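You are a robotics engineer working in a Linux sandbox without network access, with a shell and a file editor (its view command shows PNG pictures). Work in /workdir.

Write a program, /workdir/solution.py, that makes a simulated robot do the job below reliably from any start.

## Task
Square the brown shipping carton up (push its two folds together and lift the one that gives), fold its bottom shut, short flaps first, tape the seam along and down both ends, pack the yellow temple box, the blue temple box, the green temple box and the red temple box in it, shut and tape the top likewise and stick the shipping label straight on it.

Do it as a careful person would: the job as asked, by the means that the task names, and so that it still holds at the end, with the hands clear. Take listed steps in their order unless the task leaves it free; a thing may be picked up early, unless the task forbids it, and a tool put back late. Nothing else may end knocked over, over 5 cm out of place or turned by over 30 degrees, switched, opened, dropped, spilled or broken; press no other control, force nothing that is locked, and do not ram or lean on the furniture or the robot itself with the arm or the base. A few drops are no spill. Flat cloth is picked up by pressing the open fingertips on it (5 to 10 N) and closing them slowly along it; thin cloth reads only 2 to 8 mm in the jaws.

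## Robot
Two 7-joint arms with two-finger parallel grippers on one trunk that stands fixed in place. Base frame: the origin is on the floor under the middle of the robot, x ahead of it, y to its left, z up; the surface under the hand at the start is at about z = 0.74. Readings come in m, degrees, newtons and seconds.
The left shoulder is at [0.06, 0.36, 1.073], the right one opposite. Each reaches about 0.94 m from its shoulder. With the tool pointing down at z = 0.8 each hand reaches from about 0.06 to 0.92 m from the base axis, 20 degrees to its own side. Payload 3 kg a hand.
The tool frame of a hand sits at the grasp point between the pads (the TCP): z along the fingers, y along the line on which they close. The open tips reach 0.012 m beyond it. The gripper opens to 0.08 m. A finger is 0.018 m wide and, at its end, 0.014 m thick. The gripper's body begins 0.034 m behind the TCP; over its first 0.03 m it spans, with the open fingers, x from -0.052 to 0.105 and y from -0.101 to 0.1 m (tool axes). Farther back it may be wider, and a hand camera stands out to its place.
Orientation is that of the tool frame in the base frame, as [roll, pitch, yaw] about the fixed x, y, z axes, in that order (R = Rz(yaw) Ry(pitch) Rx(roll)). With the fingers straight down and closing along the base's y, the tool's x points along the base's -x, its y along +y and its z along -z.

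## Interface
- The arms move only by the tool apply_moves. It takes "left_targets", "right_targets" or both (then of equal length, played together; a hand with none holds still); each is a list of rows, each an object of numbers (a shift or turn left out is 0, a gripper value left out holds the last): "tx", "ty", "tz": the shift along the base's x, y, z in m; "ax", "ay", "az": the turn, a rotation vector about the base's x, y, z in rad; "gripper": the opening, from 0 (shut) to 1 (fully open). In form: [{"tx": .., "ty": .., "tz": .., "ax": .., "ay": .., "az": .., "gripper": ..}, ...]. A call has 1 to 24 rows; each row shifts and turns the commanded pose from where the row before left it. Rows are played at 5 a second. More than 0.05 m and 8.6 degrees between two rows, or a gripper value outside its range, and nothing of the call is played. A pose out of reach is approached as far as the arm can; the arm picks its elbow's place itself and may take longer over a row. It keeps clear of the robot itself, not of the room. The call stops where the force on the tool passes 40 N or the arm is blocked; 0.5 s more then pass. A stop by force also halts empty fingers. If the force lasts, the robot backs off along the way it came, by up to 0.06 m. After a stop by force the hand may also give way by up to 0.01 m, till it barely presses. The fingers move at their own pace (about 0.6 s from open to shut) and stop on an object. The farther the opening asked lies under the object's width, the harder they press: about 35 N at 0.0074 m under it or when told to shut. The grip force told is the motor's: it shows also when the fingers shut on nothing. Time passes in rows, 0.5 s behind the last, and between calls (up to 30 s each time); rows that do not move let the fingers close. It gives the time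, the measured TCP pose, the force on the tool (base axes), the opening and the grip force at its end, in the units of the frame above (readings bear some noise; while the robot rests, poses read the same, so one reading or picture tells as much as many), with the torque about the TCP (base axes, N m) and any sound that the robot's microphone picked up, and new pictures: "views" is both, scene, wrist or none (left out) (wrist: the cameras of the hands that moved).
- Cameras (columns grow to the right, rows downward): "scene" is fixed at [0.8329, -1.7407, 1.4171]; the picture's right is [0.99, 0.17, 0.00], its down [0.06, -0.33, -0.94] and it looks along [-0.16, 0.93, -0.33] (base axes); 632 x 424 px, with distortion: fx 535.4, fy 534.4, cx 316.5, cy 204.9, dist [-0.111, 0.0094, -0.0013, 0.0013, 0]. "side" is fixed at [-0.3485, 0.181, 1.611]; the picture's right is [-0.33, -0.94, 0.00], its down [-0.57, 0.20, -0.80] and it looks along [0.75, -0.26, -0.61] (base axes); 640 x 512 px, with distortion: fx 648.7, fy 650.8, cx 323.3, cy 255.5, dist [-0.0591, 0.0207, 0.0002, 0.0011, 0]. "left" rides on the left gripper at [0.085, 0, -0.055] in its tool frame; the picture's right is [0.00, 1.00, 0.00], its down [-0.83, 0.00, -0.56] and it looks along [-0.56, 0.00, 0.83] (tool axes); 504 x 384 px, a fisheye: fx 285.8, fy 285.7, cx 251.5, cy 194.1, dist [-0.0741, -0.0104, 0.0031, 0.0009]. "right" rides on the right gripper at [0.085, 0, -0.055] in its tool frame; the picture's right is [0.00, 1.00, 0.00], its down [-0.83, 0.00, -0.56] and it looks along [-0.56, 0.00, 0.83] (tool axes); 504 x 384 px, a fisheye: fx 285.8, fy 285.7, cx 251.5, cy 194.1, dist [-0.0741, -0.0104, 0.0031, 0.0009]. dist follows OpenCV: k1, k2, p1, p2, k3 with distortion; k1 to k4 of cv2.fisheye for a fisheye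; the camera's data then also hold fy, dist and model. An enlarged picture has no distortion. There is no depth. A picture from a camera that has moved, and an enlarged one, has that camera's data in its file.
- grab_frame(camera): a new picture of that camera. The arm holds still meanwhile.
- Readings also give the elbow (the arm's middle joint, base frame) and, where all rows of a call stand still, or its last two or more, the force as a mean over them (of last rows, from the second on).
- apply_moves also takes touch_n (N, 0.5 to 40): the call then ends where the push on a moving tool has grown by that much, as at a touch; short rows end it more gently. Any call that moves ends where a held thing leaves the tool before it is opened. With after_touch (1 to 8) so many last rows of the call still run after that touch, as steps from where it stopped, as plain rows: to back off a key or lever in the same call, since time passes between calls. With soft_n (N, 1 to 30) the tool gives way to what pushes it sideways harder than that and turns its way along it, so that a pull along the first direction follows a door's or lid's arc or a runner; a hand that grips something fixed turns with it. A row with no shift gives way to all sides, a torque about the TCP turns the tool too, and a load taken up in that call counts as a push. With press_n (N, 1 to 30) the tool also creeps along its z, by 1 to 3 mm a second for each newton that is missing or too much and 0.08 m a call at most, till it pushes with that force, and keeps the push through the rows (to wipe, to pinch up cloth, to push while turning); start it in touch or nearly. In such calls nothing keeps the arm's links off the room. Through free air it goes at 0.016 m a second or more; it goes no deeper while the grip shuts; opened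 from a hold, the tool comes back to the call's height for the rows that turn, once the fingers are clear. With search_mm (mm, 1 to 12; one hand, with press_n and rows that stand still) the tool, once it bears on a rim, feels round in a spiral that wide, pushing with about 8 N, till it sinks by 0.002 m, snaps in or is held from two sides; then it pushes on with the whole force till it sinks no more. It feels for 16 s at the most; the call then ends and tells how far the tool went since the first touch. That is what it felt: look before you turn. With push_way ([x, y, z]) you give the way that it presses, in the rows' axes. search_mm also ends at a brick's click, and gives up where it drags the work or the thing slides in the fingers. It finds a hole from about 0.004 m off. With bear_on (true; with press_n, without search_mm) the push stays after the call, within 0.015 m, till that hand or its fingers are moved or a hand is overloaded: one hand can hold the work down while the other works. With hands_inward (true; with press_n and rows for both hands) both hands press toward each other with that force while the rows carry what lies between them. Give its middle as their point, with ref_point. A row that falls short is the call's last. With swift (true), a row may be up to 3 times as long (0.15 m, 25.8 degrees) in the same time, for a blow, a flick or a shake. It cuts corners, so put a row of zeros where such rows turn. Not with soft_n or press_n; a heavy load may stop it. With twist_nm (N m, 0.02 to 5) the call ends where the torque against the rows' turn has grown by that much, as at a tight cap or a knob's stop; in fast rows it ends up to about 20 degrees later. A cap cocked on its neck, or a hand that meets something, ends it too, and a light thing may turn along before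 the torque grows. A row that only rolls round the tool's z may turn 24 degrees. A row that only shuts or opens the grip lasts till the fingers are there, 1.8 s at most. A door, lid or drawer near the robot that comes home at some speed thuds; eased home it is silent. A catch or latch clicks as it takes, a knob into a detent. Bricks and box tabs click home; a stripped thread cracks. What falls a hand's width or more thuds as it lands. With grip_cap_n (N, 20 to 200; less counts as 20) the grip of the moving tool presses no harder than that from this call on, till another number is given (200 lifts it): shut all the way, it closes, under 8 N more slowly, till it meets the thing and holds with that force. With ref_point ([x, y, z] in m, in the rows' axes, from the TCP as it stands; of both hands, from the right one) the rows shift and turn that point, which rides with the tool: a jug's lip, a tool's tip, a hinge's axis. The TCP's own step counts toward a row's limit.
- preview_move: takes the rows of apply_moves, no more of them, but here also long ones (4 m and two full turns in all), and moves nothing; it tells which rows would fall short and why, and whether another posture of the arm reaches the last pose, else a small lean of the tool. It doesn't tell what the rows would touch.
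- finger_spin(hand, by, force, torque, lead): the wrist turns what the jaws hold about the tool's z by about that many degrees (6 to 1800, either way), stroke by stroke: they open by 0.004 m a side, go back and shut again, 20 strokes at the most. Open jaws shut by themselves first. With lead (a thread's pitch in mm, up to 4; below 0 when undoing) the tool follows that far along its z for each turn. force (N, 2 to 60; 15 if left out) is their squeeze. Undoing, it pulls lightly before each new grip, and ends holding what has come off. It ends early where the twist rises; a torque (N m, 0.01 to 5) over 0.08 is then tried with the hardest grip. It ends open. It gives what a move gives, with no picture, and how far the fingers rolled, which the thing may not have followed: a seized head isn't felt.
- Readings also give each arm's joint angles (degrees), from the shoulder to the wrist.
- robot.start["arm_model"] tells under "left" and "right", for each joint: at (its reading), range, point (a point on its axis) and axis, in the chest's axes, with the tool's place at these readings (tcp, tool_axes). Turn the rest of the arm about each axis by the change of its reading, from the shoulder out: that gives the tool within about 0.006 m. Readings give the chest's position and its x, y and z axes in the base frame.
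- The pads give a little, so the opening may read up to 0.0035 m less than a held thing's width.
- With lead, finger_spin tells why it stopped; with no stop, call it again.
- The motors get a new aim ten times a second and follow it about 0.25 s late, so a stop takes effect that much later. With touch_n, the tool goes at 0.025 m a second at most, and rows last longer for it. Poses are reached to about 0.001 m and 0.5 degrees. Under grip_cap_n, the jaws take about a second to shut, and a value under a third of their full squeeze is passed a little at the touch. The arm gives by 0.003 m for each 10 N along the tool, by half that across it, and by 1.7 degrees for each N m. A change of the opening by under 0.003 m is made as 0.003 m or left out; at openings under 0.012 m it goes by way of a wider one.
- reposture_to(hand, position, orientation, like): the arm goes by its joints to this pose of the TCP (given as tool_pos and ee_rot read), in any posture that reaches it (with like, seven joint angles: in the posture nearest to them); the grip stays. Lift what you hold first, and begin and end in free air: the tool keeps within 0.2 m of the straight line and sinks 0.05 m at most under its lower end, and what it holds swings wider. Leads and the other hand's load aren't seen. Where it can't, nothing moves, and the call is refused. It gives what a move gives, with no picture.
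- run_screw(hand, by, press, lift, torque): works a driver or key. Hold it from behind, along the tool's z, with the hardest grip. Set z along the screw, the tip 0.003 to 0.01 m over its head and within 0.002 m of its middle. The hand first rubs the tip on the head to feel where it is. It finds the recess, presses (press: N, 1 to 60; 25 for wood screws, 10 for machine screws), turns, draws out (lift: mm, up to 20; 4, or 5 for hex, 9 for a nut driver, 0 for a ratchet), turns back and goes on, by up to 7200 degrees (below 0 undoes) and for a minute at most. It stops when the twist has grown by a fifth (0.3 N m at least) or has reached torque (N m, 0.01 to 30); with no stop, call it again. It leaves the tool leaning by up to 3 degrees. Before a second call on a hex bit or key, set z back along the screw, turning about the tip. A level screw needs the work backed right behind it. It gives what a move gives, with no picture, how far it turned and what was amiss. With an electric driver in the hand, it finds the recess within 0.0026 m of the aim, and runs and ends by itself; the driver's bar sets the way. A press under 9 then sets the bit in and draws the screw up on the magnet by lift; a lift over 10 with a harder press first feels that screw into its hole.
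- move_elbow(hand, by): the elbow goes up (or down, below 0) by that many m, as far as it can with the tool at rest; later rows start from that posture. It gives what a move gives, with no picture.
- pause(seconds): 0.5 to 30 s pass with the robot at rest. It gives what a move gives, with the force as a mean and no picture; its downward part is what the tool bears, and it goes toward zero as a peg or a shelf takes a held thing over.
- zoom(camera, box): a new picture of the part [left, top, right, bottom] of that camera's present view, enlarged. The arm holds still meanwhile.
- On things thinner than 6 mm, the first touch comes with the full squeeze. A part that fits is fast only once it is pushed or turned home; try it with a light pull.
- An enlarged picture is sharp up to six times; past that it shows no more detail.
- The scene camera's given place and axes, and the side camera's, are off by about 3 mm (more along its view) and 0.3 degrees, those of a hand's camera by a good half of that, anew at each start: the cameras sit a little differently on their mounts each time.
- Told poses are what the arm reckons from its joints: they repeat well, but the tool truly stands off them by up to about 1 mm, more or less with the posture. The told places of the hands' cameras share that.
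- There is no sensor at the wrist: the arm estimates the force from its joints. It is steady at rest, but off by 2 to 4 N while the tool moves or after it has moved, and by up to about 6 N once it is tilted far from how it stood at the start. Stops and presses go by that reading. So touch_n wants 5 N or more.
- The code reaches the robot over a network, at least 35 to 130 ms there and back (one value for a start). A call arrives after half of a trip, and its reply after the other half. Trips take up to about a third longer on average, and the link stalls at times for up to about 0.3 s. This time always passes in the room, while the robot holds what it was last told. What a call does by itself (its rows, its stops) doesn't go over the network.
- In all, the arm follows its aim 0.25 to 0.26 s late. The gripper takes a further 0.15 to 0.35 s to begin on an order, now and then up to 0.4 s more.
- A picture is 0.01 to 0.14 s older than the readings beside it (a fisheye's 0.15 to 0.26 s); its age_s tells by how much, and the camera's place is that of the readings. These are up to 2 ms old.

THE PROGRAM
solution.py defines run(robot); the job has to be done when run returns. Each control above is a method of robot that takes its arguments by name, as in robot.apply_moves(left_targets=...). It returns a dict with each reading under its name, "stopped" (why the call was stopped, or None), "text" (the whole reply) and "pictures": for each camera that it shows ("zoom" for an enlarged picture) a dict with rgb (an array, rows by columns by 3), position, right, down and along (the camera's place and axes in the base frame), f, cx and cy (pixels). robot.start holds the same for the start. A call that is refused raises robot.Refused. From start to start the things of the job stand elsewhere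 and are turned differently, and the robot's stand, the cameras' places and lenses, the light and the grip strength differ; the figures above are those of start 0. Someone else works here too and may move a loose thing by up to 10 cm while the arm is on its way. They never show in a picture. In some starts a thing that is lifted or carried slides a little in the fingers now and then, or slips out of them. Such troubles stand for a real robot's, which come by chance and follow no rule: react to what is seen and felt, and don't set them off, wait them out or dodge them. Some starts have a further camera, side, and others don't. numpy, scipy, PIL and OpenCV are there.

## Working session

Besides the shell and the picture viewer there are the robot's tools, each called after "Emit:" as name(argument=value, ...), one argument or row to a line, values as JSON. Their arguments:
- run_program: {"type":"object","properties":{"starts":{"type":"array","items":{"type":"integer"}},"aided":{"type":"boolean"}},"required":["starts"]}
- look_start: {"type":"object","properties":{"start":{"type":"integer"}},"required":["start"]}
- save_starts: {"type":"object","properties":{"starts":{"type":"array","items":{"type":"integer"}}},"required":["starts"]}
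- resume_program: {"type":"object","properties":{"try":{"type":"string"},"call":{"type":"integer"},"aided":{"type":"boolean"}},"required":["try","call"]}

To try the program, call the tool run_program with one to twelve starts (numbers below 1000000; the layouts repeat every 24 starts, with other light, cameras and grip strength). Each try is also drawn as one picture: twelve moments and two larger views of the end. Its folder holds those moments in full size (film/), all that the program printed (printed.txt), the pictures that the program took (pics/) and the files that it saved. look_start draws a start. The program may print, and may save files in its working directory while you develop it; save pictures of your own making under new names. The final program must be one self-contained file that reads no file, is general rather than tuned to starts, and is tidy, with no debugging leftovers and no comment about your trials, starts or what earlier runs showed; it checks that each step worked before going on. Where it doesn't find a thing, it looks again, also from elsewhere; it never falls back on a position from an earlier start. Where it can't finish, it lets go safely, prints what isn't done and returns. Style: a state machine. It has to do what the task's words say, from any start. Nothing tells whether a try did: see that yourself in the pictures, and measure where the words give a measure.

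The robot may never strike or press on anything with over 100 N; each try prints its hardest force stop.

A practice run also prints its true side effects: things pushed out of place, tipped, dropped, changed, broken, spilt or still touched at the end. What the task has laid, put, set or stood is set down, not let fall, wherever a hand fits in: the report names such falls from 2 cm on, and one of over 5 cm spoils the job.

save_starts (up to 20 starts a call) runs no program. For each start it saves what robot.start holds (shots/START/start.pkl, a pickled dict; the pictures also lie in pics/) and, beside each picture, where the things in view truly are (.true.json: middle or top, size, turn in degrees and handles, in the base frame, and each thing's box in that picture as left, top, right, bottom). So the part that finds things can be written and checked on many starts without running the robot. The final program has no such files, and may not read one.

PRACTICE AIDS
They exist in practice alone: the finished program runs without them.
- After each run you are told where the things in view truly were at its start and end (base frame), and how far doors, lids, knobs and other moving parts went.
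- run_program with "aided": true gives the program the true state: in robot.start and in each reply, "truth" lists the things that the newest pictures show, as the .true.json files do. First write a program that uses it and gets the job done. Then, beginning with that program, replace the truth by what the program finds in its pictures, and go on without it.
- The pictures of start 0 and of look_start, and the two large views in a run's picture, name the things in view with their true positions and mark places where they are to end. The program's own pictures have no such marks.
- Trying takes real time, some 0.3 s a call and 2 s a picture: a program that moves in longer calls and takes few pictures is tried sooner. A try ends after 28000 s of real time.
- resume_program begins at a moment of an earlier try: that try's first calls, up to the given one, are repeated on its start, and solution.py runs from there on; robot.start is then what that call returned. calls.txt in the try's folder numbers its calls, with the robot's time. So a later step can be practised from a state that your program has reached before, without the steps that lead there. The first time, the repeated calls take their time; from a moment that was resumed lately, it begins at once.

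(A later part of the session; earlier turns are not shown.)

```bash
cd /workdir; ls; ls src hist | tail -40; wc -l src/*; cat build.sh
```

```text
__pycache__
build.sh
dev
hist
pics
runs
shots
solution.py
src
start0
hist:
src_076
src_079
src_080
src_081
src_083
src_085
src_089
src_092
src_094
src_098
src_105
src_107

src:
10_geometry.py
20_models.py
30_vision.py
40_arms.py
50_job.py
60_tape.py
70_pack.py
80_label.py
90_run.py
   134 src/10_geometry.py
   191 src/20_models.py
   315 src/30_vision.py
   117 src/40_arms.py
   357 src/50_job.py
   396 src/60_tape.py
   357 src/70_pack.py
   105 src/80_label.py
   109 src/90_run.py
  2081 total
#!/bin/bash
# build.sh [resume_try call] ; env STOP, START ; FINAL=1 for the clean file
cd /workdir; cat src/[1-9]*.py > solution.py
if [ -z "$FINAL" ]; then
  cat dev/tail.py >> solution.py
  R=""; if [ -n "$1" ]; then R=$(ls /workdir/runs/$1*/st_$(printf %03d $2)_*.pkl | tail -1); fi
  echo "RESUME='$R'; STOP='$STOP'; START='$START'; QUIET=bool('$Q')" >> solution.py; echo "resume=$R"
  [ -f dev/exp.py ] && cat dev/exp.py >> solution.py
fi
python3 -m py_compile solution.py && wc -l solution.py
```

```bash
cd /workdir; cat src/10_geometry.py src/20_models.py
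```

```text
"""Erect, tape, pack, seal and label a shipping carton with two arms.

The job is a state machine (class Job). Everything is found with the hand cameras, by fitting
the outlines of simple solid models to the colours in the pictures. Units: m, degrees, N.
"""
import collections
import contextlib
import functools
import itertools
import re

import cv2
import numpy as np
from scipy.spatial.transform import Rotation

TABLE_Z = 0.74
SHOULDER = {"left": np.array([0.06, 0.36, 1.073]), "right": np.array([0.06, -0.36, 1.073])}
OTHER = {"left": "right", "right": "left"}


class Trouble(Exception):
    """A step did not go as it should."""


# ---------------------------------------------------------------- geometry

X, Y, Z = EYE = np.eye(3)


def vec(*values):
    return np.array(values, float)


def unit(v):
    return v / np.linalg.norm(v)


def sin(degrees):
    return np.sin(np.radians(degrees))


def cos(degrees):
    return np.cos(np.radians(degrees))


def bearing(v):
    return np.degrees(np.arctan2(v[1], v[0]))


def wrap(angle, period=360):
    return (angle + period / 2) % period - period / 2


def rot(axis, degrees):
    k = np.array([[0, -axis[2], axis[1]], [axis[2], 0, -axis[0]], [-axis[1], axis[0], 0]])
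    return EYE + sin(degrees) * k + (1 - cos(degrees)) * k @ k


def aim(yaw, pitch=0, roll=0):
    """Tool axes: fingers down, leaning by pitch toward yaw and by roll to the left of it.
    The hand camera is on the side away from yaw."""
    return rot(Z, yaw) @ rot(Y, -pitch) @ rot(X, roll) @ np.diag([-1.0, 1.0, -1.0])


class Pose:
    """A place and an orientation. Called with local coordinates, it gives the parent's."""

    def __init__(self, p=(0, 0, 0), R=EYE):
        self.p, self.R = np.array(p, float), R

    def __call__(self, *point):
        return np.asarray(point if len(point) == 3 else point[0], float) @ self.R.T + self.p

    def __matmul__(self, inner):
        return Pose(self(inner.p), self.R @ inner.R)

    def local(self, points):
        return (np.asarray(points) - self.p) @ self.R

    def inverse(self):
        return Pose(-self.p @ self.R, self.R.T)

    def at(self, x, y, z, R=EYE, point=(0, 0, 0)):
        """The pose with the local axes R whose own `point` lies at the local place x, y, z."""
        return self @ Pose(vec(x, y, z) - R @ point, R)

    def moved(self, shift):
        return Pose(self.p + shift, self.R)

    @property
    def yaw(self):
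        return bearing(self.R[:, 0])


def on_table(x, y, yaw, height=0.0):
    return Pose((x, y, TABLE_Z + height), rot(Z, yaw))


def turn_between(a, b):
    return Rotation.from_matrix(b.R @ a.R.T).as_rotvec()


def between(a, b, share):
    return Pose(a.p + share * (b.p - a.p), Rotation.from_rotvec(share * turn_between(a, b)).as_matrix() @ a.R)


CORNERS = np.array(list(itertools.product((0, 1), repeat=3)))


class Block:
    """A cuboid from low to high in the axes of a pose."""

    def __init__(self, pose, low, high):
        self.pose, self.low, self.high = pose, np.array(low, float), np.array(high, float)

    def corners(self):
        return self.pose(self.low + CORNERS * (self.high - self.low))

    def distance(self, points):
        """Signed distance of the nearest of the points; below 0 is inside."""
        p = self.pose.local(points)
        d = np.maximum(self.low - p, p - self.high)
        return (np.linalg.norm(np.maximum(d, 0), axis=1) + np.minimum(d.max(axis=1), 0)).min()

    def skin(self, spacing=0.012):
        counts = np.ceil((self.high - self.low) / spacing).astype(int) + 1
        grid = np.array(list(itertools.product(*[np.linspace(0, 1, n) for n in counts])))
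        return self.pose(self.low + grid[((grid == 0) | (grid == 1)).any(axis=1)] * (self.high - self.low))


def cylinder(pose, x, y, radius, half):
    return pose([(x + radius * cos(a), y + radius * sin(a), z) for a in range(0, 360, 15) for z in (-half, half)])


# ---------------------------------------------------------------- models

TIP = vec(0, 0, 0.012)             # the end of the fingers, in tool axes
HEEL = vec(0.009, 0, 0.012)        # its edge on the camera's side
TOE = vec(-0.009, 0, 0.012)        # its other edge
FINGER = 0.0135                    # a fingertip's thickness
CAMERA = vec(0.085, 0, -0.055)
STROKE = 0.08


def hand_blocks(pose, opening):
    blocks = [Block(pose, (-0.03, -0.101, -0.107), (0.03, 0.101, -0.035)),
              Block(pose, (-0.052, -0.03, -0.081), (-0.03, 0.03, -0.044)),
              Block(pose, (0.03, -0.015, -0.083), (0.112, 0.015, -0.048)),
              Block(pose, (-0.045, -0.045, -0.26), (0.045, 0.045, -0.107))]
    for side in (pose, pose.at(0, 0, 0, rot(Z, 180))):
        blocks += [Block(side, (-0.009, opening / 2, -0.012), (0.009, opening / 2 + FINGER, 0.012)),
                   Block(side, (-0.009, opening / 2, -0.035), (0.009, opening / 2 + 0.026, -0.012))]
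    return blocks


@functools.cache
def hand_skin(opening):
    return np.vstack([block.skin() for block in hand_blocks(Pose(), opening)])


def slack(hand, pose):
    """How much farther the arm could stretch toward this pose of its tool."""
    flange = pose(0, 0, -0.207) - SHOULDER[hand]
    along = flange @ pose.R[:, 2]
    return 0.70 - np.hypot(along, np.sqrt(max(flange @ flange - along ** 2, 0)) - 0.088)


def wrist_spin(pose):
    """How far the right hand, fingers down, is turned from the middle of its wrist's range."""
    return wrap(bearing(-pose.R[:, 0]) - bearing(pose.p - SHOULDER["right"]) - 45)


def within_reach(hand, pose, margin=0.015):
    """The pose, drawn toward the shoulder as far as the arm needs it."""
    return pose.moved(unit((SHOULDER[hand] - pose.p) * (1, 1, 0)) * max(margin - slack(hand, pose), 0))


def looking_at(target, distance, R):
    """The tool pose with the axes R whose camera has the target amid its free view."""
    return Pose(target - R @ (CAMERA + distance * vec(-sin(20), 0, cos(20))), R)


def clearance(points, obstacles):
    return min(block.distance(points) for block in obstacles)


# The carton's axes: x along the seam to the right, y away from the robot, z up.
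LONG, SHORT = 0.240, 0.170         # inside
WALL, FLAP, BOARD = 0.101, 0.086, 0.0035
INSET = 0.004                      # the short flaps' creases lie this far inside the long ones'
AXIS = 0.075                       # the carton is turned over about an axis this far from its bottom


def tube(pose, shear=90, upper=(0, 0, 0, 0), lower=(0, 0, 0, 0)):
    """The carton's boards around a pose in the middle of its walls. The flaps' angles count
    inward from straight and are listed for the near, right, far and left wall."""
    a, b = X * LONG / 2, vec(cos(shear), sin(shear), 0) * SHORT / 2
    ring = [-a - b, a - b, a + b, -a + b]
    boards = []
    for i in range(4):
        start, side = ring[i], ring[(i + 1) % 4] - ring[i]
        wall = pose.at(*start, rot(Z, bearing(side)))
        length, half = np.linalg.norm(side), WALL / 2 - INSET * (i % 2)
        boards.append(Block(wall, (0, -BOARD, -half), (length, 0, half)))
        for sign, fold in ((1, upper[i]), (-1, lower[i])):
            crease = wall.at(0, -BOARD / 2, sign * half, rot(X, 90 - sign * (90 + fold)))
            boards.append(Block(crease, (0.002, -BOARD / 2, 0), (length - 0.002, BOARD / 2, FLAP)))
    return boards


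def lying_carton(pose, shear):
    """The carton on its long wall, whose middle is the pose, with the bottom flaps to the robot."""
    return tube(pose.at(SHORT / 2 * cos(shear), 0, BOARD + SHORT / 2 * sin(shear), rot(X, 90)), shear)


class Carton:
    """The standing carton: on its top flaps with the bottom up, or upright on its shut bottom."""

    def __init__(self, pose, upright, shear=90, flaps=(0, 0, 0, 0)):
        self.pose, self.upright, self.shear, self.flaps = pose, upright, shear, np.array(flaps, float)
        self.waist = WALL / 2 + (BOARD / 2 if upright else FLAP)
        self.crease = self.waist + WALL / 2
        self.top = self.crease + BOARD / 2

    def folded(self, flap, angle):
        return Carton(self.pose, self.upright, self.shear, np.where(np.arange(4) == flap, angle, self.flaps))

    def boards(self):
        return tube(self.pose.at(0, 0, self.waist), self.shear, self.flaps, [90 * self.upright] * 4)


def flap_grips(pose, shear, lift=0.0, offset=0.0):
    """Both hands at the rims of the short flaps of a carton that stands bottom up."""
    across = vec(cos(shear), sin(shear), 0)
    half = vec(LONG / 2 + BOARD / 2 * sin(shear), -BOARD / 2 * cos(shear), 0) - 0.01 * across
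    middle = Z * (WALL + 2 * FLAP - INSET - 0.005 + lift) - offset * across
    return pose.at(*(middle - half), aim(shear - 180, -19)), pose.at(*(middle + half), aim(shear, 10))


BOX = vec(0.116, 0.042, 0.034)
BOX_POSTURES = (BOX, BOX[[0, 2, 1]])
PACKING_PITCH = -7                 # leaning so, the hand fits the carton and its wrist clears the flaps
PACKING_ORDER = ("yellow", "blue", "green", "red")


def box_block(pose, size=BOX):
    return Block(pose, size * (-0.5, -0.5, 0), size * (0.5, 0.5, 1))


def box_grip(block, end=0, offset=0.007, pitch=PACKING_PITCH):
    return block.pose.at(0, 0, 0, rot(Z, end)).at(offset, 0, block.high[2] - 0.006, aim(0, pitch))


# The tape gun's axes: x along the handle toward the head, z up as it lies; from the handle's middle.
GUN_HEIGHT = 0.029
ROLLER, ROLLER_RADIUS = vec(0.235, -0.0325, 0), 0.012
GUN_MIDDLE = vec(0.094, 0.018, 0)
GUN_HUB = vec(0.1315, 0.0268, 0.0229)     # the middle of the roll's face
GUN_PIVOT = vec(0.16, 0.03, 0)     # it turns about this point when its handle is pushed sideways
GUN_HEEL = vec(0.085, 0.027, 0)    # and about this one when its handle is pressed down, too
GUN_GRIP = Pose((0.045, 0, 0.004), aim(180, -29))    # here the handle's end bears on the hand's body
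ROLLER_BITE = 0.0033               # pressed this far, the arm's give bears on the roller with 6 N or more
END = LONG / 2 + BOARD             # the seam's ends


def gun_shapes(pose):
    return [Block(pose, (-0.06, -0.011, -0.016), (0.065, 0.011, 0.016)).corners(),
            cylinder(pose, 0.130, 0.027, 0.0535, 0.024)]


def gun_red_shapes(pose):
    """The rounded handle and the face of the roll's hub."""
    rounding = [(0.0619 + 0.0077 * cos(t), side * (0.0032 + 0.0077 * cos(t)), 0.0051 + 0.0077 * sin(t))
                for t in (0, 30, 60, 90) for side in (-1, 1)]
    return [pose(rounding + [(-0.06, y, z) for _, y, z in rounding]),
            cylinder(pose.at(*GUN_HUB), 0, 0, 0.0364, 0)]


def gun_blocks(pose):
    return [Block(pose, (-0.06, -0.011, -0.03), (0.08, 0.011, 0.016)),
            Block(pose, (0.075, -0.045, -0.03), (0.25, 0.081, 0.028))]


def swung(gun, angle, pivot=GUN_PIVOT):
    return gun.at(*pivot, rot(Z, angle), pivot)


def towing(point, pitch):
    """The open right hand with its far fingertip on a point. The flatter it leans, the farther it reaches."""
    R = aim(bearing(point - SHOULDER["right"]) + 215, -pitch) @ rot(Z, 5)
    return Pose().at(*point, R, TOE + Y * (STROKE + FINGER) / 2)


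def ease_of_taking(gun):
    """By how much the right arm's reach and its wrist's range allow the grip on the lying gun."""
    askew = abs(wrap(gun.yaw - bearing(gun.p - SHOULDER["right"]) - 37))
    return min(0.012, slack("right", gun @ GUN_GRIP), 0.0025 * (12 - askew))


LABEL = vec(0.114, 0.076, 0.0)
FEEDER_TOP = 0.075


def feeder_blocks(label):
    """The feeder and the label on it. The label's x runs along it, away from the free end."""
    return [Block(label, (-0.035, -0.06, -FEEDER_TOP), (0.085, 0.06, 0.002)),
            Block(label, -LABEL / 2 - Z * 0.004, LABEL / 2 + Z * 0.002)]


def out_from_under(label, block):
    """The level shift that takes a block out from under the label's free and sticky end."""
    x, y, _ = label.local(block.skin()).T
    depth = x[(x < 0) & (np.abs(y) < LABEL[1] / 2 + 0.008)] + LABEL[0] / 2 + 0.01
    return -label.R[:, 0] * depth.max(initial=0)


def pinching(label, x, z):
    """The right hand with one fingertip over the other, x from a label's free end and z above it."""
    return label.at(x - LABEL[0] / 2, 0, z, rot(Z, -90) @ aim(0, 0, 45) @ rot(Z, 180), TIP)


def corners_of(blocks):
    return [block.corners() for block in blocks]
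```

```bash
cd /workdir; cat src/30_vision.py src/40_arms.py
```

```text
# ---------------------------------------------------------------- vision

FINGER_ROW, BODY_ROW = 252, 360    # the hand's own fingers and its body show below these rows

# A colour is a range of hues and a saturation, in logarithmic chroma against the robot's white.
COLOURS = {"brown": (36, 70, 0.40), "yellow": (71, 100, 0.90), "green": (130, 175, 0.62),
           "blue": (195, 240, 0.58), "red": (-2, 22, 0.85), "orange": (22, 74, 1.02)}
# In the carton the walls tint the light, so there a colour is told by its chroma against the board's.
TINTS = {"board": (0, 0), "sticker": (-0.17, -0.25),
         "yellow": (0.06, 0.62), "blue": (-0.52, -0.62), "green": (-0.62, 0), "red": (0.56, -0.23)}


def white_of(picture):
    """The colour of the hand's white body, which fills the bottom of its camera's picture."""
    return np.median(picture["rgb"][-12:-2, 200:300].reshape(-1, 3), axis=0)


class Shot:
    """A picture of a hand camera, with the solids that may hide things in it."""

    def __init__(self, picture, white, hiding=(), last_row=FINGER_ROW):
        self.picture, self.white, self.hiding, self.last_row = picture, white, list(hiding), last_row
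        self.pose = Pose(picture["position"], np.column_stack([picture[k] for k in ("right", "down", "along")]))

    def colours_at(self, points):
        """The picture at a grid of points in space, and where it shows them."""
        cam, c = self.picture, self.pose.local(points)
        radius = np.hypot(c[..., 0], c[..., 1]) + 1e-12
        angle = np.arctan2(radius, c[..., 2])
        scale = angle * np.polyval([*cam["dist"][::-1], 1], angle ** 2) / radius
        u = (cam["cx"] + cam["f"] * scale * c[..., 0]).astype(np.float32)
        v = (cam["cy"] + cam["fy"] * scale * c[..., 1]).astype(np.float32)
        rgb = cv2.GaussianBlur(cam["rgb"].astype(np.float32), (0, 0), 0.7)
        shown = ((u > 1) & (u < rgb.shape[1] - 2) & (v > 1) & (v < self.last_row)
                 & (np.hypot(u - cam["cx"], v - cam["cy"]) < 0.505 * rgb.shape[1]))
        return cv2.remap(rgb, u, v, cv2.INTER_LINEAR), shown


class Patch:
    """Part of a shot, resampled at a grid of points in space."""

    def __init__(self, shot, points):
        self.points = points
        rgb, self.shown = shot.colours_at(points)
        level = np.log((rgb + 4) / (shot.white + 4))
        self.warm, self.yellowish = level[..., 0] - level[..., 1], level[..., 1] - level[..., 2]
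        self.hue = np.degrees(np.arctan2(self.yellowish, self.warm))
        self.saturation = np.hypot(self.warm, self.yellowish)
        self.light = (rgb / shot.white).max(axis=-1)

    def evidence(self, colour):
        """From 1 where the colour shows to -1 where it does not; 0 where that can't be told."""
        low, high, full = COLOURS[colour]
        fits = np.abs(wrap(self.hue - (low + high) / 2)) < (high - low) / 2
        weight = np.clip(4 * self.saturation / full - 2, -1, 1)
        weight = np.where(fits, weight * (self.saturation < 1.8 * full), np.where(weight < 0, -1.0, -0.5))
        return (weight * np.clip(self.light / 0.08 - 1, 0, 1) * self.shown).astype(np.float32)

    def blobs(self, mask):
        """The pixels of each connected part of a mask, largest first."""
        mask = cv2.morphologyEx(mask.astype(np.uint8), cv2.MORPH_OPEN, np.ones((2, 2), np.uint8))
        count, labels, stats, _ = cv2.connectedComponentsWithStats(mask)
        return [labels == i for i in sorted(range(1, count), key=lambda i: -stats[i, cv2.CC_STAT_AREA])[:8]]


class Plan(Patch):
    """A shot laid onto a level plane around a place."""
    CELL = 0.002

    def __init__(self, shot, middle, half):
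        steps = np.arange(-half, half, self.CELL)
        x, y = np.meshgrid(steps, steps)
        super().__init__(shot, middle + np.dstack([x, y, 0 * x]))

    def rectangles(self, mask):
        """For each blob: its middle, its long side's bearing, its length and its width."""
        for blob in self.blobs(mask):
            middle, size, angle = cv2.minAreaRect(self.points[blob][:, :2].astype(np.float32))
            yield np.array(middle), angle + 90 * (size[1] > size[0]), max(size), min(size)


class View(Patch):
    """A shot as a pinhole camera would take it that is aimed at a ball in space."""
    SIZE = 560

    def __init__(self, shot, middle, radius, rim=0.0):
        along = unit(middle - shot.pose.p)
        right = unit(np.cross(shot.pose.R[:, 1], along))
        self.pose = Pose(shot.pose.p, np.column_stack([right, np.cross(along, right), along]))
        self.focal = self.SIZE / 2 / np.tan(np.arcsin(min(radius / np.linalg.norm(middle - shot.pose.p), 0.85)))
        self.enlarged = self.focal / shot.picture["f"]
        self.zoom = shot.picture["f"] / np.linalg.norm(middle - shot.pose.p)      # camera pixels in a metre
        self.blur = max(1.5, rim * self.zoom)      # an outline can't be told within so many of them
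        steps = (np.arange(self.SIZE) - self.SIZE / 2) / self.focal
        x, y = np.meshgrid(steps, steps)
        super().__init__(shot, self.pose(np.dstack([x, y, 1 + 0 * x])))
        self.shown &= self.outline(shot.hiding) == 0

    def outline(self, shapes):
        """The mask of convex shapes, each given by its points."""
        mask = np.zeros((self.SIZE, self.SIZE), np.uint8)
        for points in shapes:
            c = self.pose.local(points)
            if c[:, 2].max() > 0.02:
                pixels = c[:, :2] / np.maximum(c[:, 2:], 0.02) * self.focal + self.SIZE / 2
                cv2.fillConvexPoly(mask, cv2.convexHull(np.round(pixels * 16).astype(np.int32)), 1, shift=4)
        return mask

    def filled(self, weight, shapes):
        """Evidence with the white sticker inside a thing's coloured rim counted as the thing."""
        inside = self.outline(shapes) > 0
        parts = [b & inside for b in self.blobs(weight > 0.3) if (b & inside).sum() > 0.4 * b.sum()]
        if not parts:
            return weight
        core = hull_of(parts)
        paper = np.percentile(self.light[core], 95)
        white = cv2.morphologyEx(((self.light > 0.8 * paper) & (self.saturation < 0.2)).astype(np.uint8),
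                                 cv2.MORPH_CLOSE, self.brush(2))
        stickers = [b for b in self.blobs(white) if (b & core).sum() > 0.35 * b.sum() and (b & inside).sum() > 0.97 * b.sum()]
        whole = hull_of(parts + [cv2.dilate(b.astype(np.uint8), self.brush(0.003 * self.zoom)) > 0 for b in stickers])
        return np.where((cv2.erode(whole.astype(np.uint8), self.brush(0.5)) > 0) & self.shown, np.float32(1), weight)

    def brush(self, radius):
        """A disc with a radius in the camera's own pixels."""
        return cv2.getStructuringElement(cv2.MORPH_ELLIPSE, (2 * int(radius * self.enlarged + 0.5) + 1,) * 2)


def hull_of(masks):
    hull = np.zeros(masks[0].shape, np.uint8)
    cv2.fillConvexPoly(hull, cv2.convexHull(cv2.findNonZero(np.any(masks, axis=0).astype(np.uint8))), 1)
    return hull > 0


def cover(sights, shapes):
    """How much evidence the shapes' outline covers in the sights: pairs of a view and its evidence."""
    masks = [view.outline(shapes) for view, _ in sights]
    return sum(cv2.mean(weight, mask)[0] * cv2.countNonZero(mask) for (_, weight), mask in zip(sights, masks))


def fit(sights, model, guess, spread, pull=0.0, rounds=22):
    """The numbers for which the model's outline covers the most evidence; `pull` holds each number
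    to its guess. It also gives how well the outline's two sides agree with the evidence, from -1 to 1."""
    guess, spread = np.array(guess, float), np.array(spread, float)

    def gain(step):
        return cover(sights, model(guess + step * spread)) - np.sum(pull * step ** 2)

    random = np.random.default_rng(0)
    n = len(guess)
    mean, cov, best = np.zeros(n), np.eye(n), (gain(np.zeros(n)), np.zeros(n))
    for _ in range(rounds + 2 * n):
        steps = random.multivariate_normal(mean, cov, 16 + 4 * n)
        gains = np.array([gain(step) for step in steps])
        elite = steps[np.argsort(-gains)[:len(steps) // 4]]
        cov = 0.5 * cov + 0.5 * (elite - mean).T @ (elite - mean) / len(elite)
        mean = elite.mean(axis=0)
        best = max(best, (gains.max(), elite[0]), key=lambda pair: pair[0])
    numbers = guess + best[1] * spread
    return numbers, agreement(sights, model(numbers))


def agreement(sights, shapes):
    """The lesser of how well a band inside and one outside the outline's blur fit the evidence."""
    inner, outer, pixels = [], [], 0
    for view, weight in sights:
        mask, near, far = view.outline(shapes), view.brush(view.blur), view.brush(view.blur + 3)
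        inner.append(weight[(cv2.erode(mask, near) > cv2.erode(mask, far)) & view.shown])
        outer.append(-weight[(cv2.dilate(mask, near) < cv2.dilate(mask, far)) & view.shown])
        pixels += min(len(inner[-1]), len(outer[-1])) / view.enlarged ** 2
    return min(np.concatenate(inner).mean(), np.concatenate(outer).mean()) if pixels > 150 else -1.0


def carton_sights(shots, middle, radius):
    views = [View(shot, middle, radius, BOARD) for shot in shots]      # the board's cut edges are dark
    return [(view, view.evidence("brown")) for view in views]


def find_flat_carton(shot, near):
    plan = Plan(shot, vec(*near[:2], TABLE_Z + 0.006), 0.6)
    for middle, angle, length, width in plan.rectangles(plan.evidence("brown") > 0.3):
        if length > 0.3 and width > 0.18:
            yaw = bearing(middle) - 45 + wrap(angle - bearing(middle) + 45, 180)
            guess = on_table(*middle, yaw)
            sights = carton_sights([shot], guess.p, 0.3)
            found, score = fit(sights, lambda q: corners_of(lying_carton(on_table(*q), 2)),
                               (*guess(-SHORT / 2, 0, 0)[:2], yaw), (0.02, 0.02, 5))
            if score > 0.45:
                return on_table(*found)
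    return None


def find_table(shot, carton):
    """A pose on the table's front edge, before the flat carton, with x along the edge."""
    plan = Plan(shot, carton(0.085, -0.1, 0), 0.4)
    place = carton.local(plan.points)
    plain = plan.shown & (plan.saturation < 0.25) & (plan.light > 0.15)
    tint = cv2.GaussianBlur(plan.warm - plan.yellowish, (0, 0), 1.5)
    beside = plain & (np.abs(place[..., 1]) < 0.05) & (np.abs(np.abs(place[..., 0] - 0.085) - 0.23) < 0.02)
    if not beside.any():
        return None
    weight = np.where(np.abs(tint - np.median(tint[beside])) < 0.08, 1, -1)
    use = plain & (np.abs(place[..., 0] - 0.085) < 0.33) & (place[..., 1] < 0.05)
    points, weight, best = plan.points[use] - carton.p, weight[use], (0, 0, 0)
    for yaw in carton.yaw + np.arange(-25, 25, 0.5):
        depth = points @ rot(Z, yaw)[:, 1]
        order = np.argsort(-depth)
        total = np.cumsum(weight[order])
        best = max(best, (total.max(), yaw, depth[order[total.argmax()]]))
    count, yaw, depth = best
    return on_table(*carton.p[:2], yaw).at(0, depth, 0) if count > 1500 and depth < -0.05 else None


def find_label(shot, near, reach, height, yaw):
    """The white label at a height over the table, with its x within 90 degrees of yaw."""
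    plan = Plan(shot, vec(*near[:2], TABLE_Z + height), reach)
    for level in (0.8, 0.68, 0.92, 0.56):
        white = ((plan.light > level) & (plan.saturation < 0.18) & plan.shown).astype(np.uint8)
        for middle, angle, length, width in plan.rectangles(cv2.morphologyEx(white, cv2.MORPH_CLOSE, np.ones((3, 3)))):
            if abs(length - LABEL[0]) > 0.02 or not -0.012 < width - LABEL[1] < 0.03:
                continue
            guess = on_table(*middle, yaw + wrap(angle - yaw, 180), height)
            view = View(shot, guess.p, 0.11)
            weight = np.clip((view.light - level) / 0.12, -1, 1)
            weight = (np.where(view.saturation < 0.2, weight, -1) * view.shown).astype(np.float32)
            weight[view.outline([guess((CORNERS - 0.5) * LABEL * 0.85)]) > 0] = 1
            found, score = fit([(view, weight)], lambda q: [on_table(*q, height)((CORNERS - 0.5) * LABEL)],
                               (*middle, guess.yaw), (0.006, 0.006, 4), rounds=14)
            if score > 0.45:
                return on_table(*found, height)
    return None


def label_sights(shot, carton):
    """Before the carton's top, the label is what has no colour."""
    top = carton.pose.at(0, 0, carton.top)
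    view = View(shot, top(0, 0, 0.02), 0.16, rim=0.003)
    view.shown &= view.outline([top((CORNERS - 0.5) * (LONG, SHORT, 0))]) > 0
    return [(view, -np.maximum(view.evidence("brown"), view.evidence("orange")))]


def bare_length(shots, carton):
    """How much of the tape's way over the carton shows no tape, which is more saturated than the board."""
    y, way = np.meshgrid(np.arange(-0.06, 0.061, 0.002), np.arange(-0.155, 0.156, 0.01))
    points = carton.pose(np.dstack([np.clip(way, -END, END), y, carton.top - np.maximum(np.abs(way) - END, 0)]))
    taped = np.zeros(len(way), bool)
    for shot in shots:
        patch = Patch(shot, points)
        middle, sides = (np.median(patch.saturation[:, part], axis=1) for part in (np.abs(y[0]) < 0.013, np.abs(y[0]) > 0.037))
        facing = (np.abs(way[:, 0]) < END) | (way[:, 0] * carton.pose.local(shot.pose.p)[0] > 0)
        taped |= facing & (middle > sides + 0.15)
    return 0.01 * np.sum(~taped)


def find_box(shot, colour, near, reach, postures=BOX_POSTURES):
    """The box of this colour on the table, as a block, on whichever face it rests. The search
    starts from each patch of the colour, and from the pose `near`."""
    plan, results = Plan(shot, near(0, 0, 0.03), reach), []
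    rims = cv2.dilate((plan.evidence(colour) > 0.2).astype(np.uint8), np.ones((3, 3), np.uint8))
    guesses = [on_table(*middle, angle) for middle, angle, length, width in plan.rectangles(rims)
               if 0.05 < length < 0.22 and 0.02 < width < 0.12]
    if rims.any() and all(np.linalg.norm(guess.p - near.p) > 0.02 for guess in guesses):
        guesses.append(near)
    for guess in guesses:
        view = View(shot, guess(0, 0, 0.02), 0.12)
        sights = [(view, view.filled(view.evidence(colour), [box_block(guess, BOX + 0.02).corners()]))]
        for size in postures:
            found, score = fit(sights, lambda q: [box_block(on_table(*q), size).corners()],
                               (*guess.p[:2], guess.yaw), (0.012, 0.012, 12), pull=30, rounds=12)
            block = box_block(on_table(*found), size)
            away = np.linalg.norm(block.pose.p - near.p)
            if score > 0.55 and view.shown[view.outline([block.corners()]) > 0].mean() > (0.4 if away < 0.012 else 0.85):
                results.append((score + 0.04 * (size is BOX) - 0.5 * away, block))
    return max(results, key=lambda result: result[0])[1] if results else None


def packed_spans(shot, carton):
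    """For each box in the carton, from where to where it lies along the seam."""
    plan, spans = Plan(shot, carton.pose(0, 0, 0.041), 0.16), {}
    place, chroma = carton.pose.local(plan.points), np.dstack([plan.warm, plan.yellowish])
    inside = (np.abs(place[..., 0]) < LONG / 2 + 0.01) & (np.abs(place[..., 1]) < SHORT / 2 + 0.01)
    chroma -= np.median(chroma[inside], axis=0)
    nearest = np.argmin([np.linalg.norm(chroma - tint, axis=-1) for tint in TINTS.values()], axis=0)
    for colour in PACKING_ORDER:
        parts = [blob for blob in plan.blobs((nearest == list(TINTS).index(colour)) & inside) if blob.sum() > 40]
        if parts and hull_of(parts).sum() * plan.CELL ** 2 > 0.0012:
            spans[colour] = np.percentile(place[np.any(parts, axis=0)][:, 0], (3, 97))
    return spans


def gun_sights(shot, gun):
    view = View(shot, gun(0.07, 0, 0), 0.18, 0.003)
    return [(view, np.maximum(view.evidence("red"), view.evidence("orange")))]


def find_gun(shot, near, reach):
    plan = Plan(shot, vec(*near[:2], TABLE_Z + 0.04), reach)
    mask = np.maximum(plan.evidence("red"), plan.evidence("orange")) > 0.3
    for blob in plan.blobs(cv2.dilate(mask.astype(np.uint8), np.ones((7, 7), np.uint8))):
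        blob &= mask
        orange, red = blob & (plan.hue > 45), blob & (plan.hue < 22)
        if min(orange.sum(), red.sum()) * plan.CELL ** 2 < 0.001:
            continue
        roll = plan.points[orange].mean(axis=0)
        away = plan.points[red] - roll
        handle = away[np.linalg.norm(away, axis=1) > 0.08]
        if len(handle) < 50:
            continue
        guess = on_table(*roll[:2], bearing(-handle.mean(axis=0)) - 12, GUN_HEIGHT).at(-0.13, -0.027, 0)
        found, score = fit(gun_sights(shot, guess), lambda q: gun_shapes(on_table(*q, GUN_HEIGHT)),
                           (*guess.p[:2], guess.yaw), (0.015, 0.015, 6))
        if score > 0.4:
            return on_table(*found, GUN_HEIGHT)
    return None


# ---------------------------------------------------------------- the arms

class Arms:
    """The robot's controls, by poses instead of rows."""

    def __init__(self, robot):
        self.robot, self.now, self.sounds = robot, dict(robot.start), ""
        self.target = {hand: self.pose(hand) for hand in SHOULDER}
        self.white = {hand: white_of(robot.start["pictures"][hand]) for hand in SHOULDER}

    def call(self, control, **arguments):
        try:
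            reply = getattr(self.robot, control)(**arguments)
        except self.robot.Refused as refusal:
            raise Trouble(f"the robot refused {control}: {refusal}") from None
        self.now.update(reply)
        self.sounds += f" {reply.get('heard') or ''}"
        return reply

    def pose(self, hand):
        R = Rotation.from_euler("xyz", self.now[hand + "_ee_rot"], degrees=True).as_matrix()
        return Pose(self.now[hand + "_tool_pos"], R)

    def force(self, hand):
        return np.array(self.now[hand + "_ft_force"])

    def opening(self, hand):
        return self.now[hand + "_width"]

    def joints(self, hand):
        return self.now[hand + "_joint angles"]

    def holds_board(self, hand):
        return 0.0015 < self.opening(hand) < 0.009

    def listen(self):
        """What the microphone picked up since it was last asked."""
        sounds, self.sounds = self.sounds, ""
        return sounds

    def move(self, step=0.04, turn=7.0, rest=0, jaws=None, left=None, right=None, leeway=0.003, **options):
        """Lead the hands through their poses, both in step, by at most `step` and `turn` a row.
        `jaws` gives openings to take on the way, `leeway` how far a row may be out of reach.
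        True if a touch that was asked for ended it."""
        paths = {hand: path if isinstance(path, list) else [path]
                 for hand, path in (("left", left), ("right", right)) if path is not None}
        rows, at = {hand: [] for hand in paths}, dict(self.target)
        for i in range(max(map(len, paths.values()))):
            goals = {hand: path[min(i, len(path) - 1)] for hand, path in paths.items()}
            legs = {hand: np.r_[goal.p - at[hand].p, turn_between(at[hand], goal)] for hand, goal in goals.items()}
            count = int(max(max(np.linalg.norm(leg[:3]) / step, np.degrees(np.linalg.norm(leg[3:])) / turn)
                            for leg in legs.values()) * 0.9999) + 1
            for hand, leg in legs.items():
                row = dict(zip(("tx", "ty", "tz", "ax", "ay", "az"), map(float, leg / count)))
                rows[hand] += [dict(row) for _ in range(count)]
            at.update(goals)
        for hand in paths:
            rows[hand] += [{"tx": 0.0} for _ in range(rest)]
            if jaws and hand in jaws:
                rows[hand][0]["gripper"] = float(np.clip(jaws[hand] / STROKE, 0, 1))
        total, misses = len(next(iter(rows.values()))), []
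        for first in range(0, total, 24):
            reply = self.call("apply_moves", **{f"{h}_targets": rows[h][first:first + 24] for h in rows}, **options)
            misses += [max(float(metres), float(degrees) * 0.001) for metres, degrees in
                       re.findall(r"short by ([\d.]+) m and ([\d.]+) degrees", reply["text"])]
            if reply["stopped"] or max(misses, default=0) > leeway:
                self.settle(*paths)
                if "touch_n" in options and "changed" in (reply["stopped"] or ""):
                    return True
                raise Trouble(reply["stopped"] or "a pose is out of reach")
        self.target = at
        if misses:
            self.settle(*paths)
        return False

    def settle(self, *hands):
        """Go on from where the hands truly are."""
        self.target.update({hand: self.pose(hand) for hand in hands})

    def fly(self, **arguments):
        """A move that ends in free air."""
        self.move(leeway=0.03, **arguments)
        self.settle(*[hand for hand in SHOULDER if arguments.get(hand) is not None
                      and np.linalg.norm(self.pose(hand).p - self.target[hand].p) > 0.003])

    def grip(self, **openings):
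        """Set the jaws, and wait till they are there."""
        self.call("apply_moves", **{f"{hand}_targets": [{"gripper": float(np.clip(opening / STROKE, 0, 1))}]
                                    for hand, opening in openings.items()})

    def reposture(self, hand, pose, like, halvings=2):
        """Go by the joints to a pose; where the robot finds no way, by way of a pose halfway."""
        angles = Rotation.from_matrix(pose.R).as_euler("xyz", degrees=True)
        try:
            reply = self.call("reposture_to", hand=hand, position=pose.p.tolist(), orientation=angles.tolist(),
                              like=[float(angle) for angle in like])
        except Trouble:
            if not halvings:
                raise
            halfway = between(self.pose(hand), pose, 0.5).moved(Z * 0.03)
            self.reposture(hand, halfway, np.add(self.joints(hand), like) / 2, halvings - 1)
            return self.reposture(hand, pose, like, halvings - 1)
        self.settle(hand)
        if reply["stopped"]:
            raise Trouble(reply["stopped"])
        self.target[hand] = pose

    def shot(self, hand, last_row=FINGER_ROW):
        picture = self.call("grab_frame", camera=hand)["pictures"][hand]
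        other = self.pose(OTHER[hand])
        hiding = [Block(b.pose, b.low - 0.008, b.high + 0.008).corners()
                  for b in hand_blocks(other, self.opening(OTHER[hand]))]
        joints = (other(0, 0, -0.2), np.array(self.now[OTHER[hand] + "_elbow"]))
        hiding.append(np.vstack([joint + (CORNERS - 0.5) * 0.17 for joint in joints]))
        return Shot(picture, self.white[hand], hiding, last_row)
```

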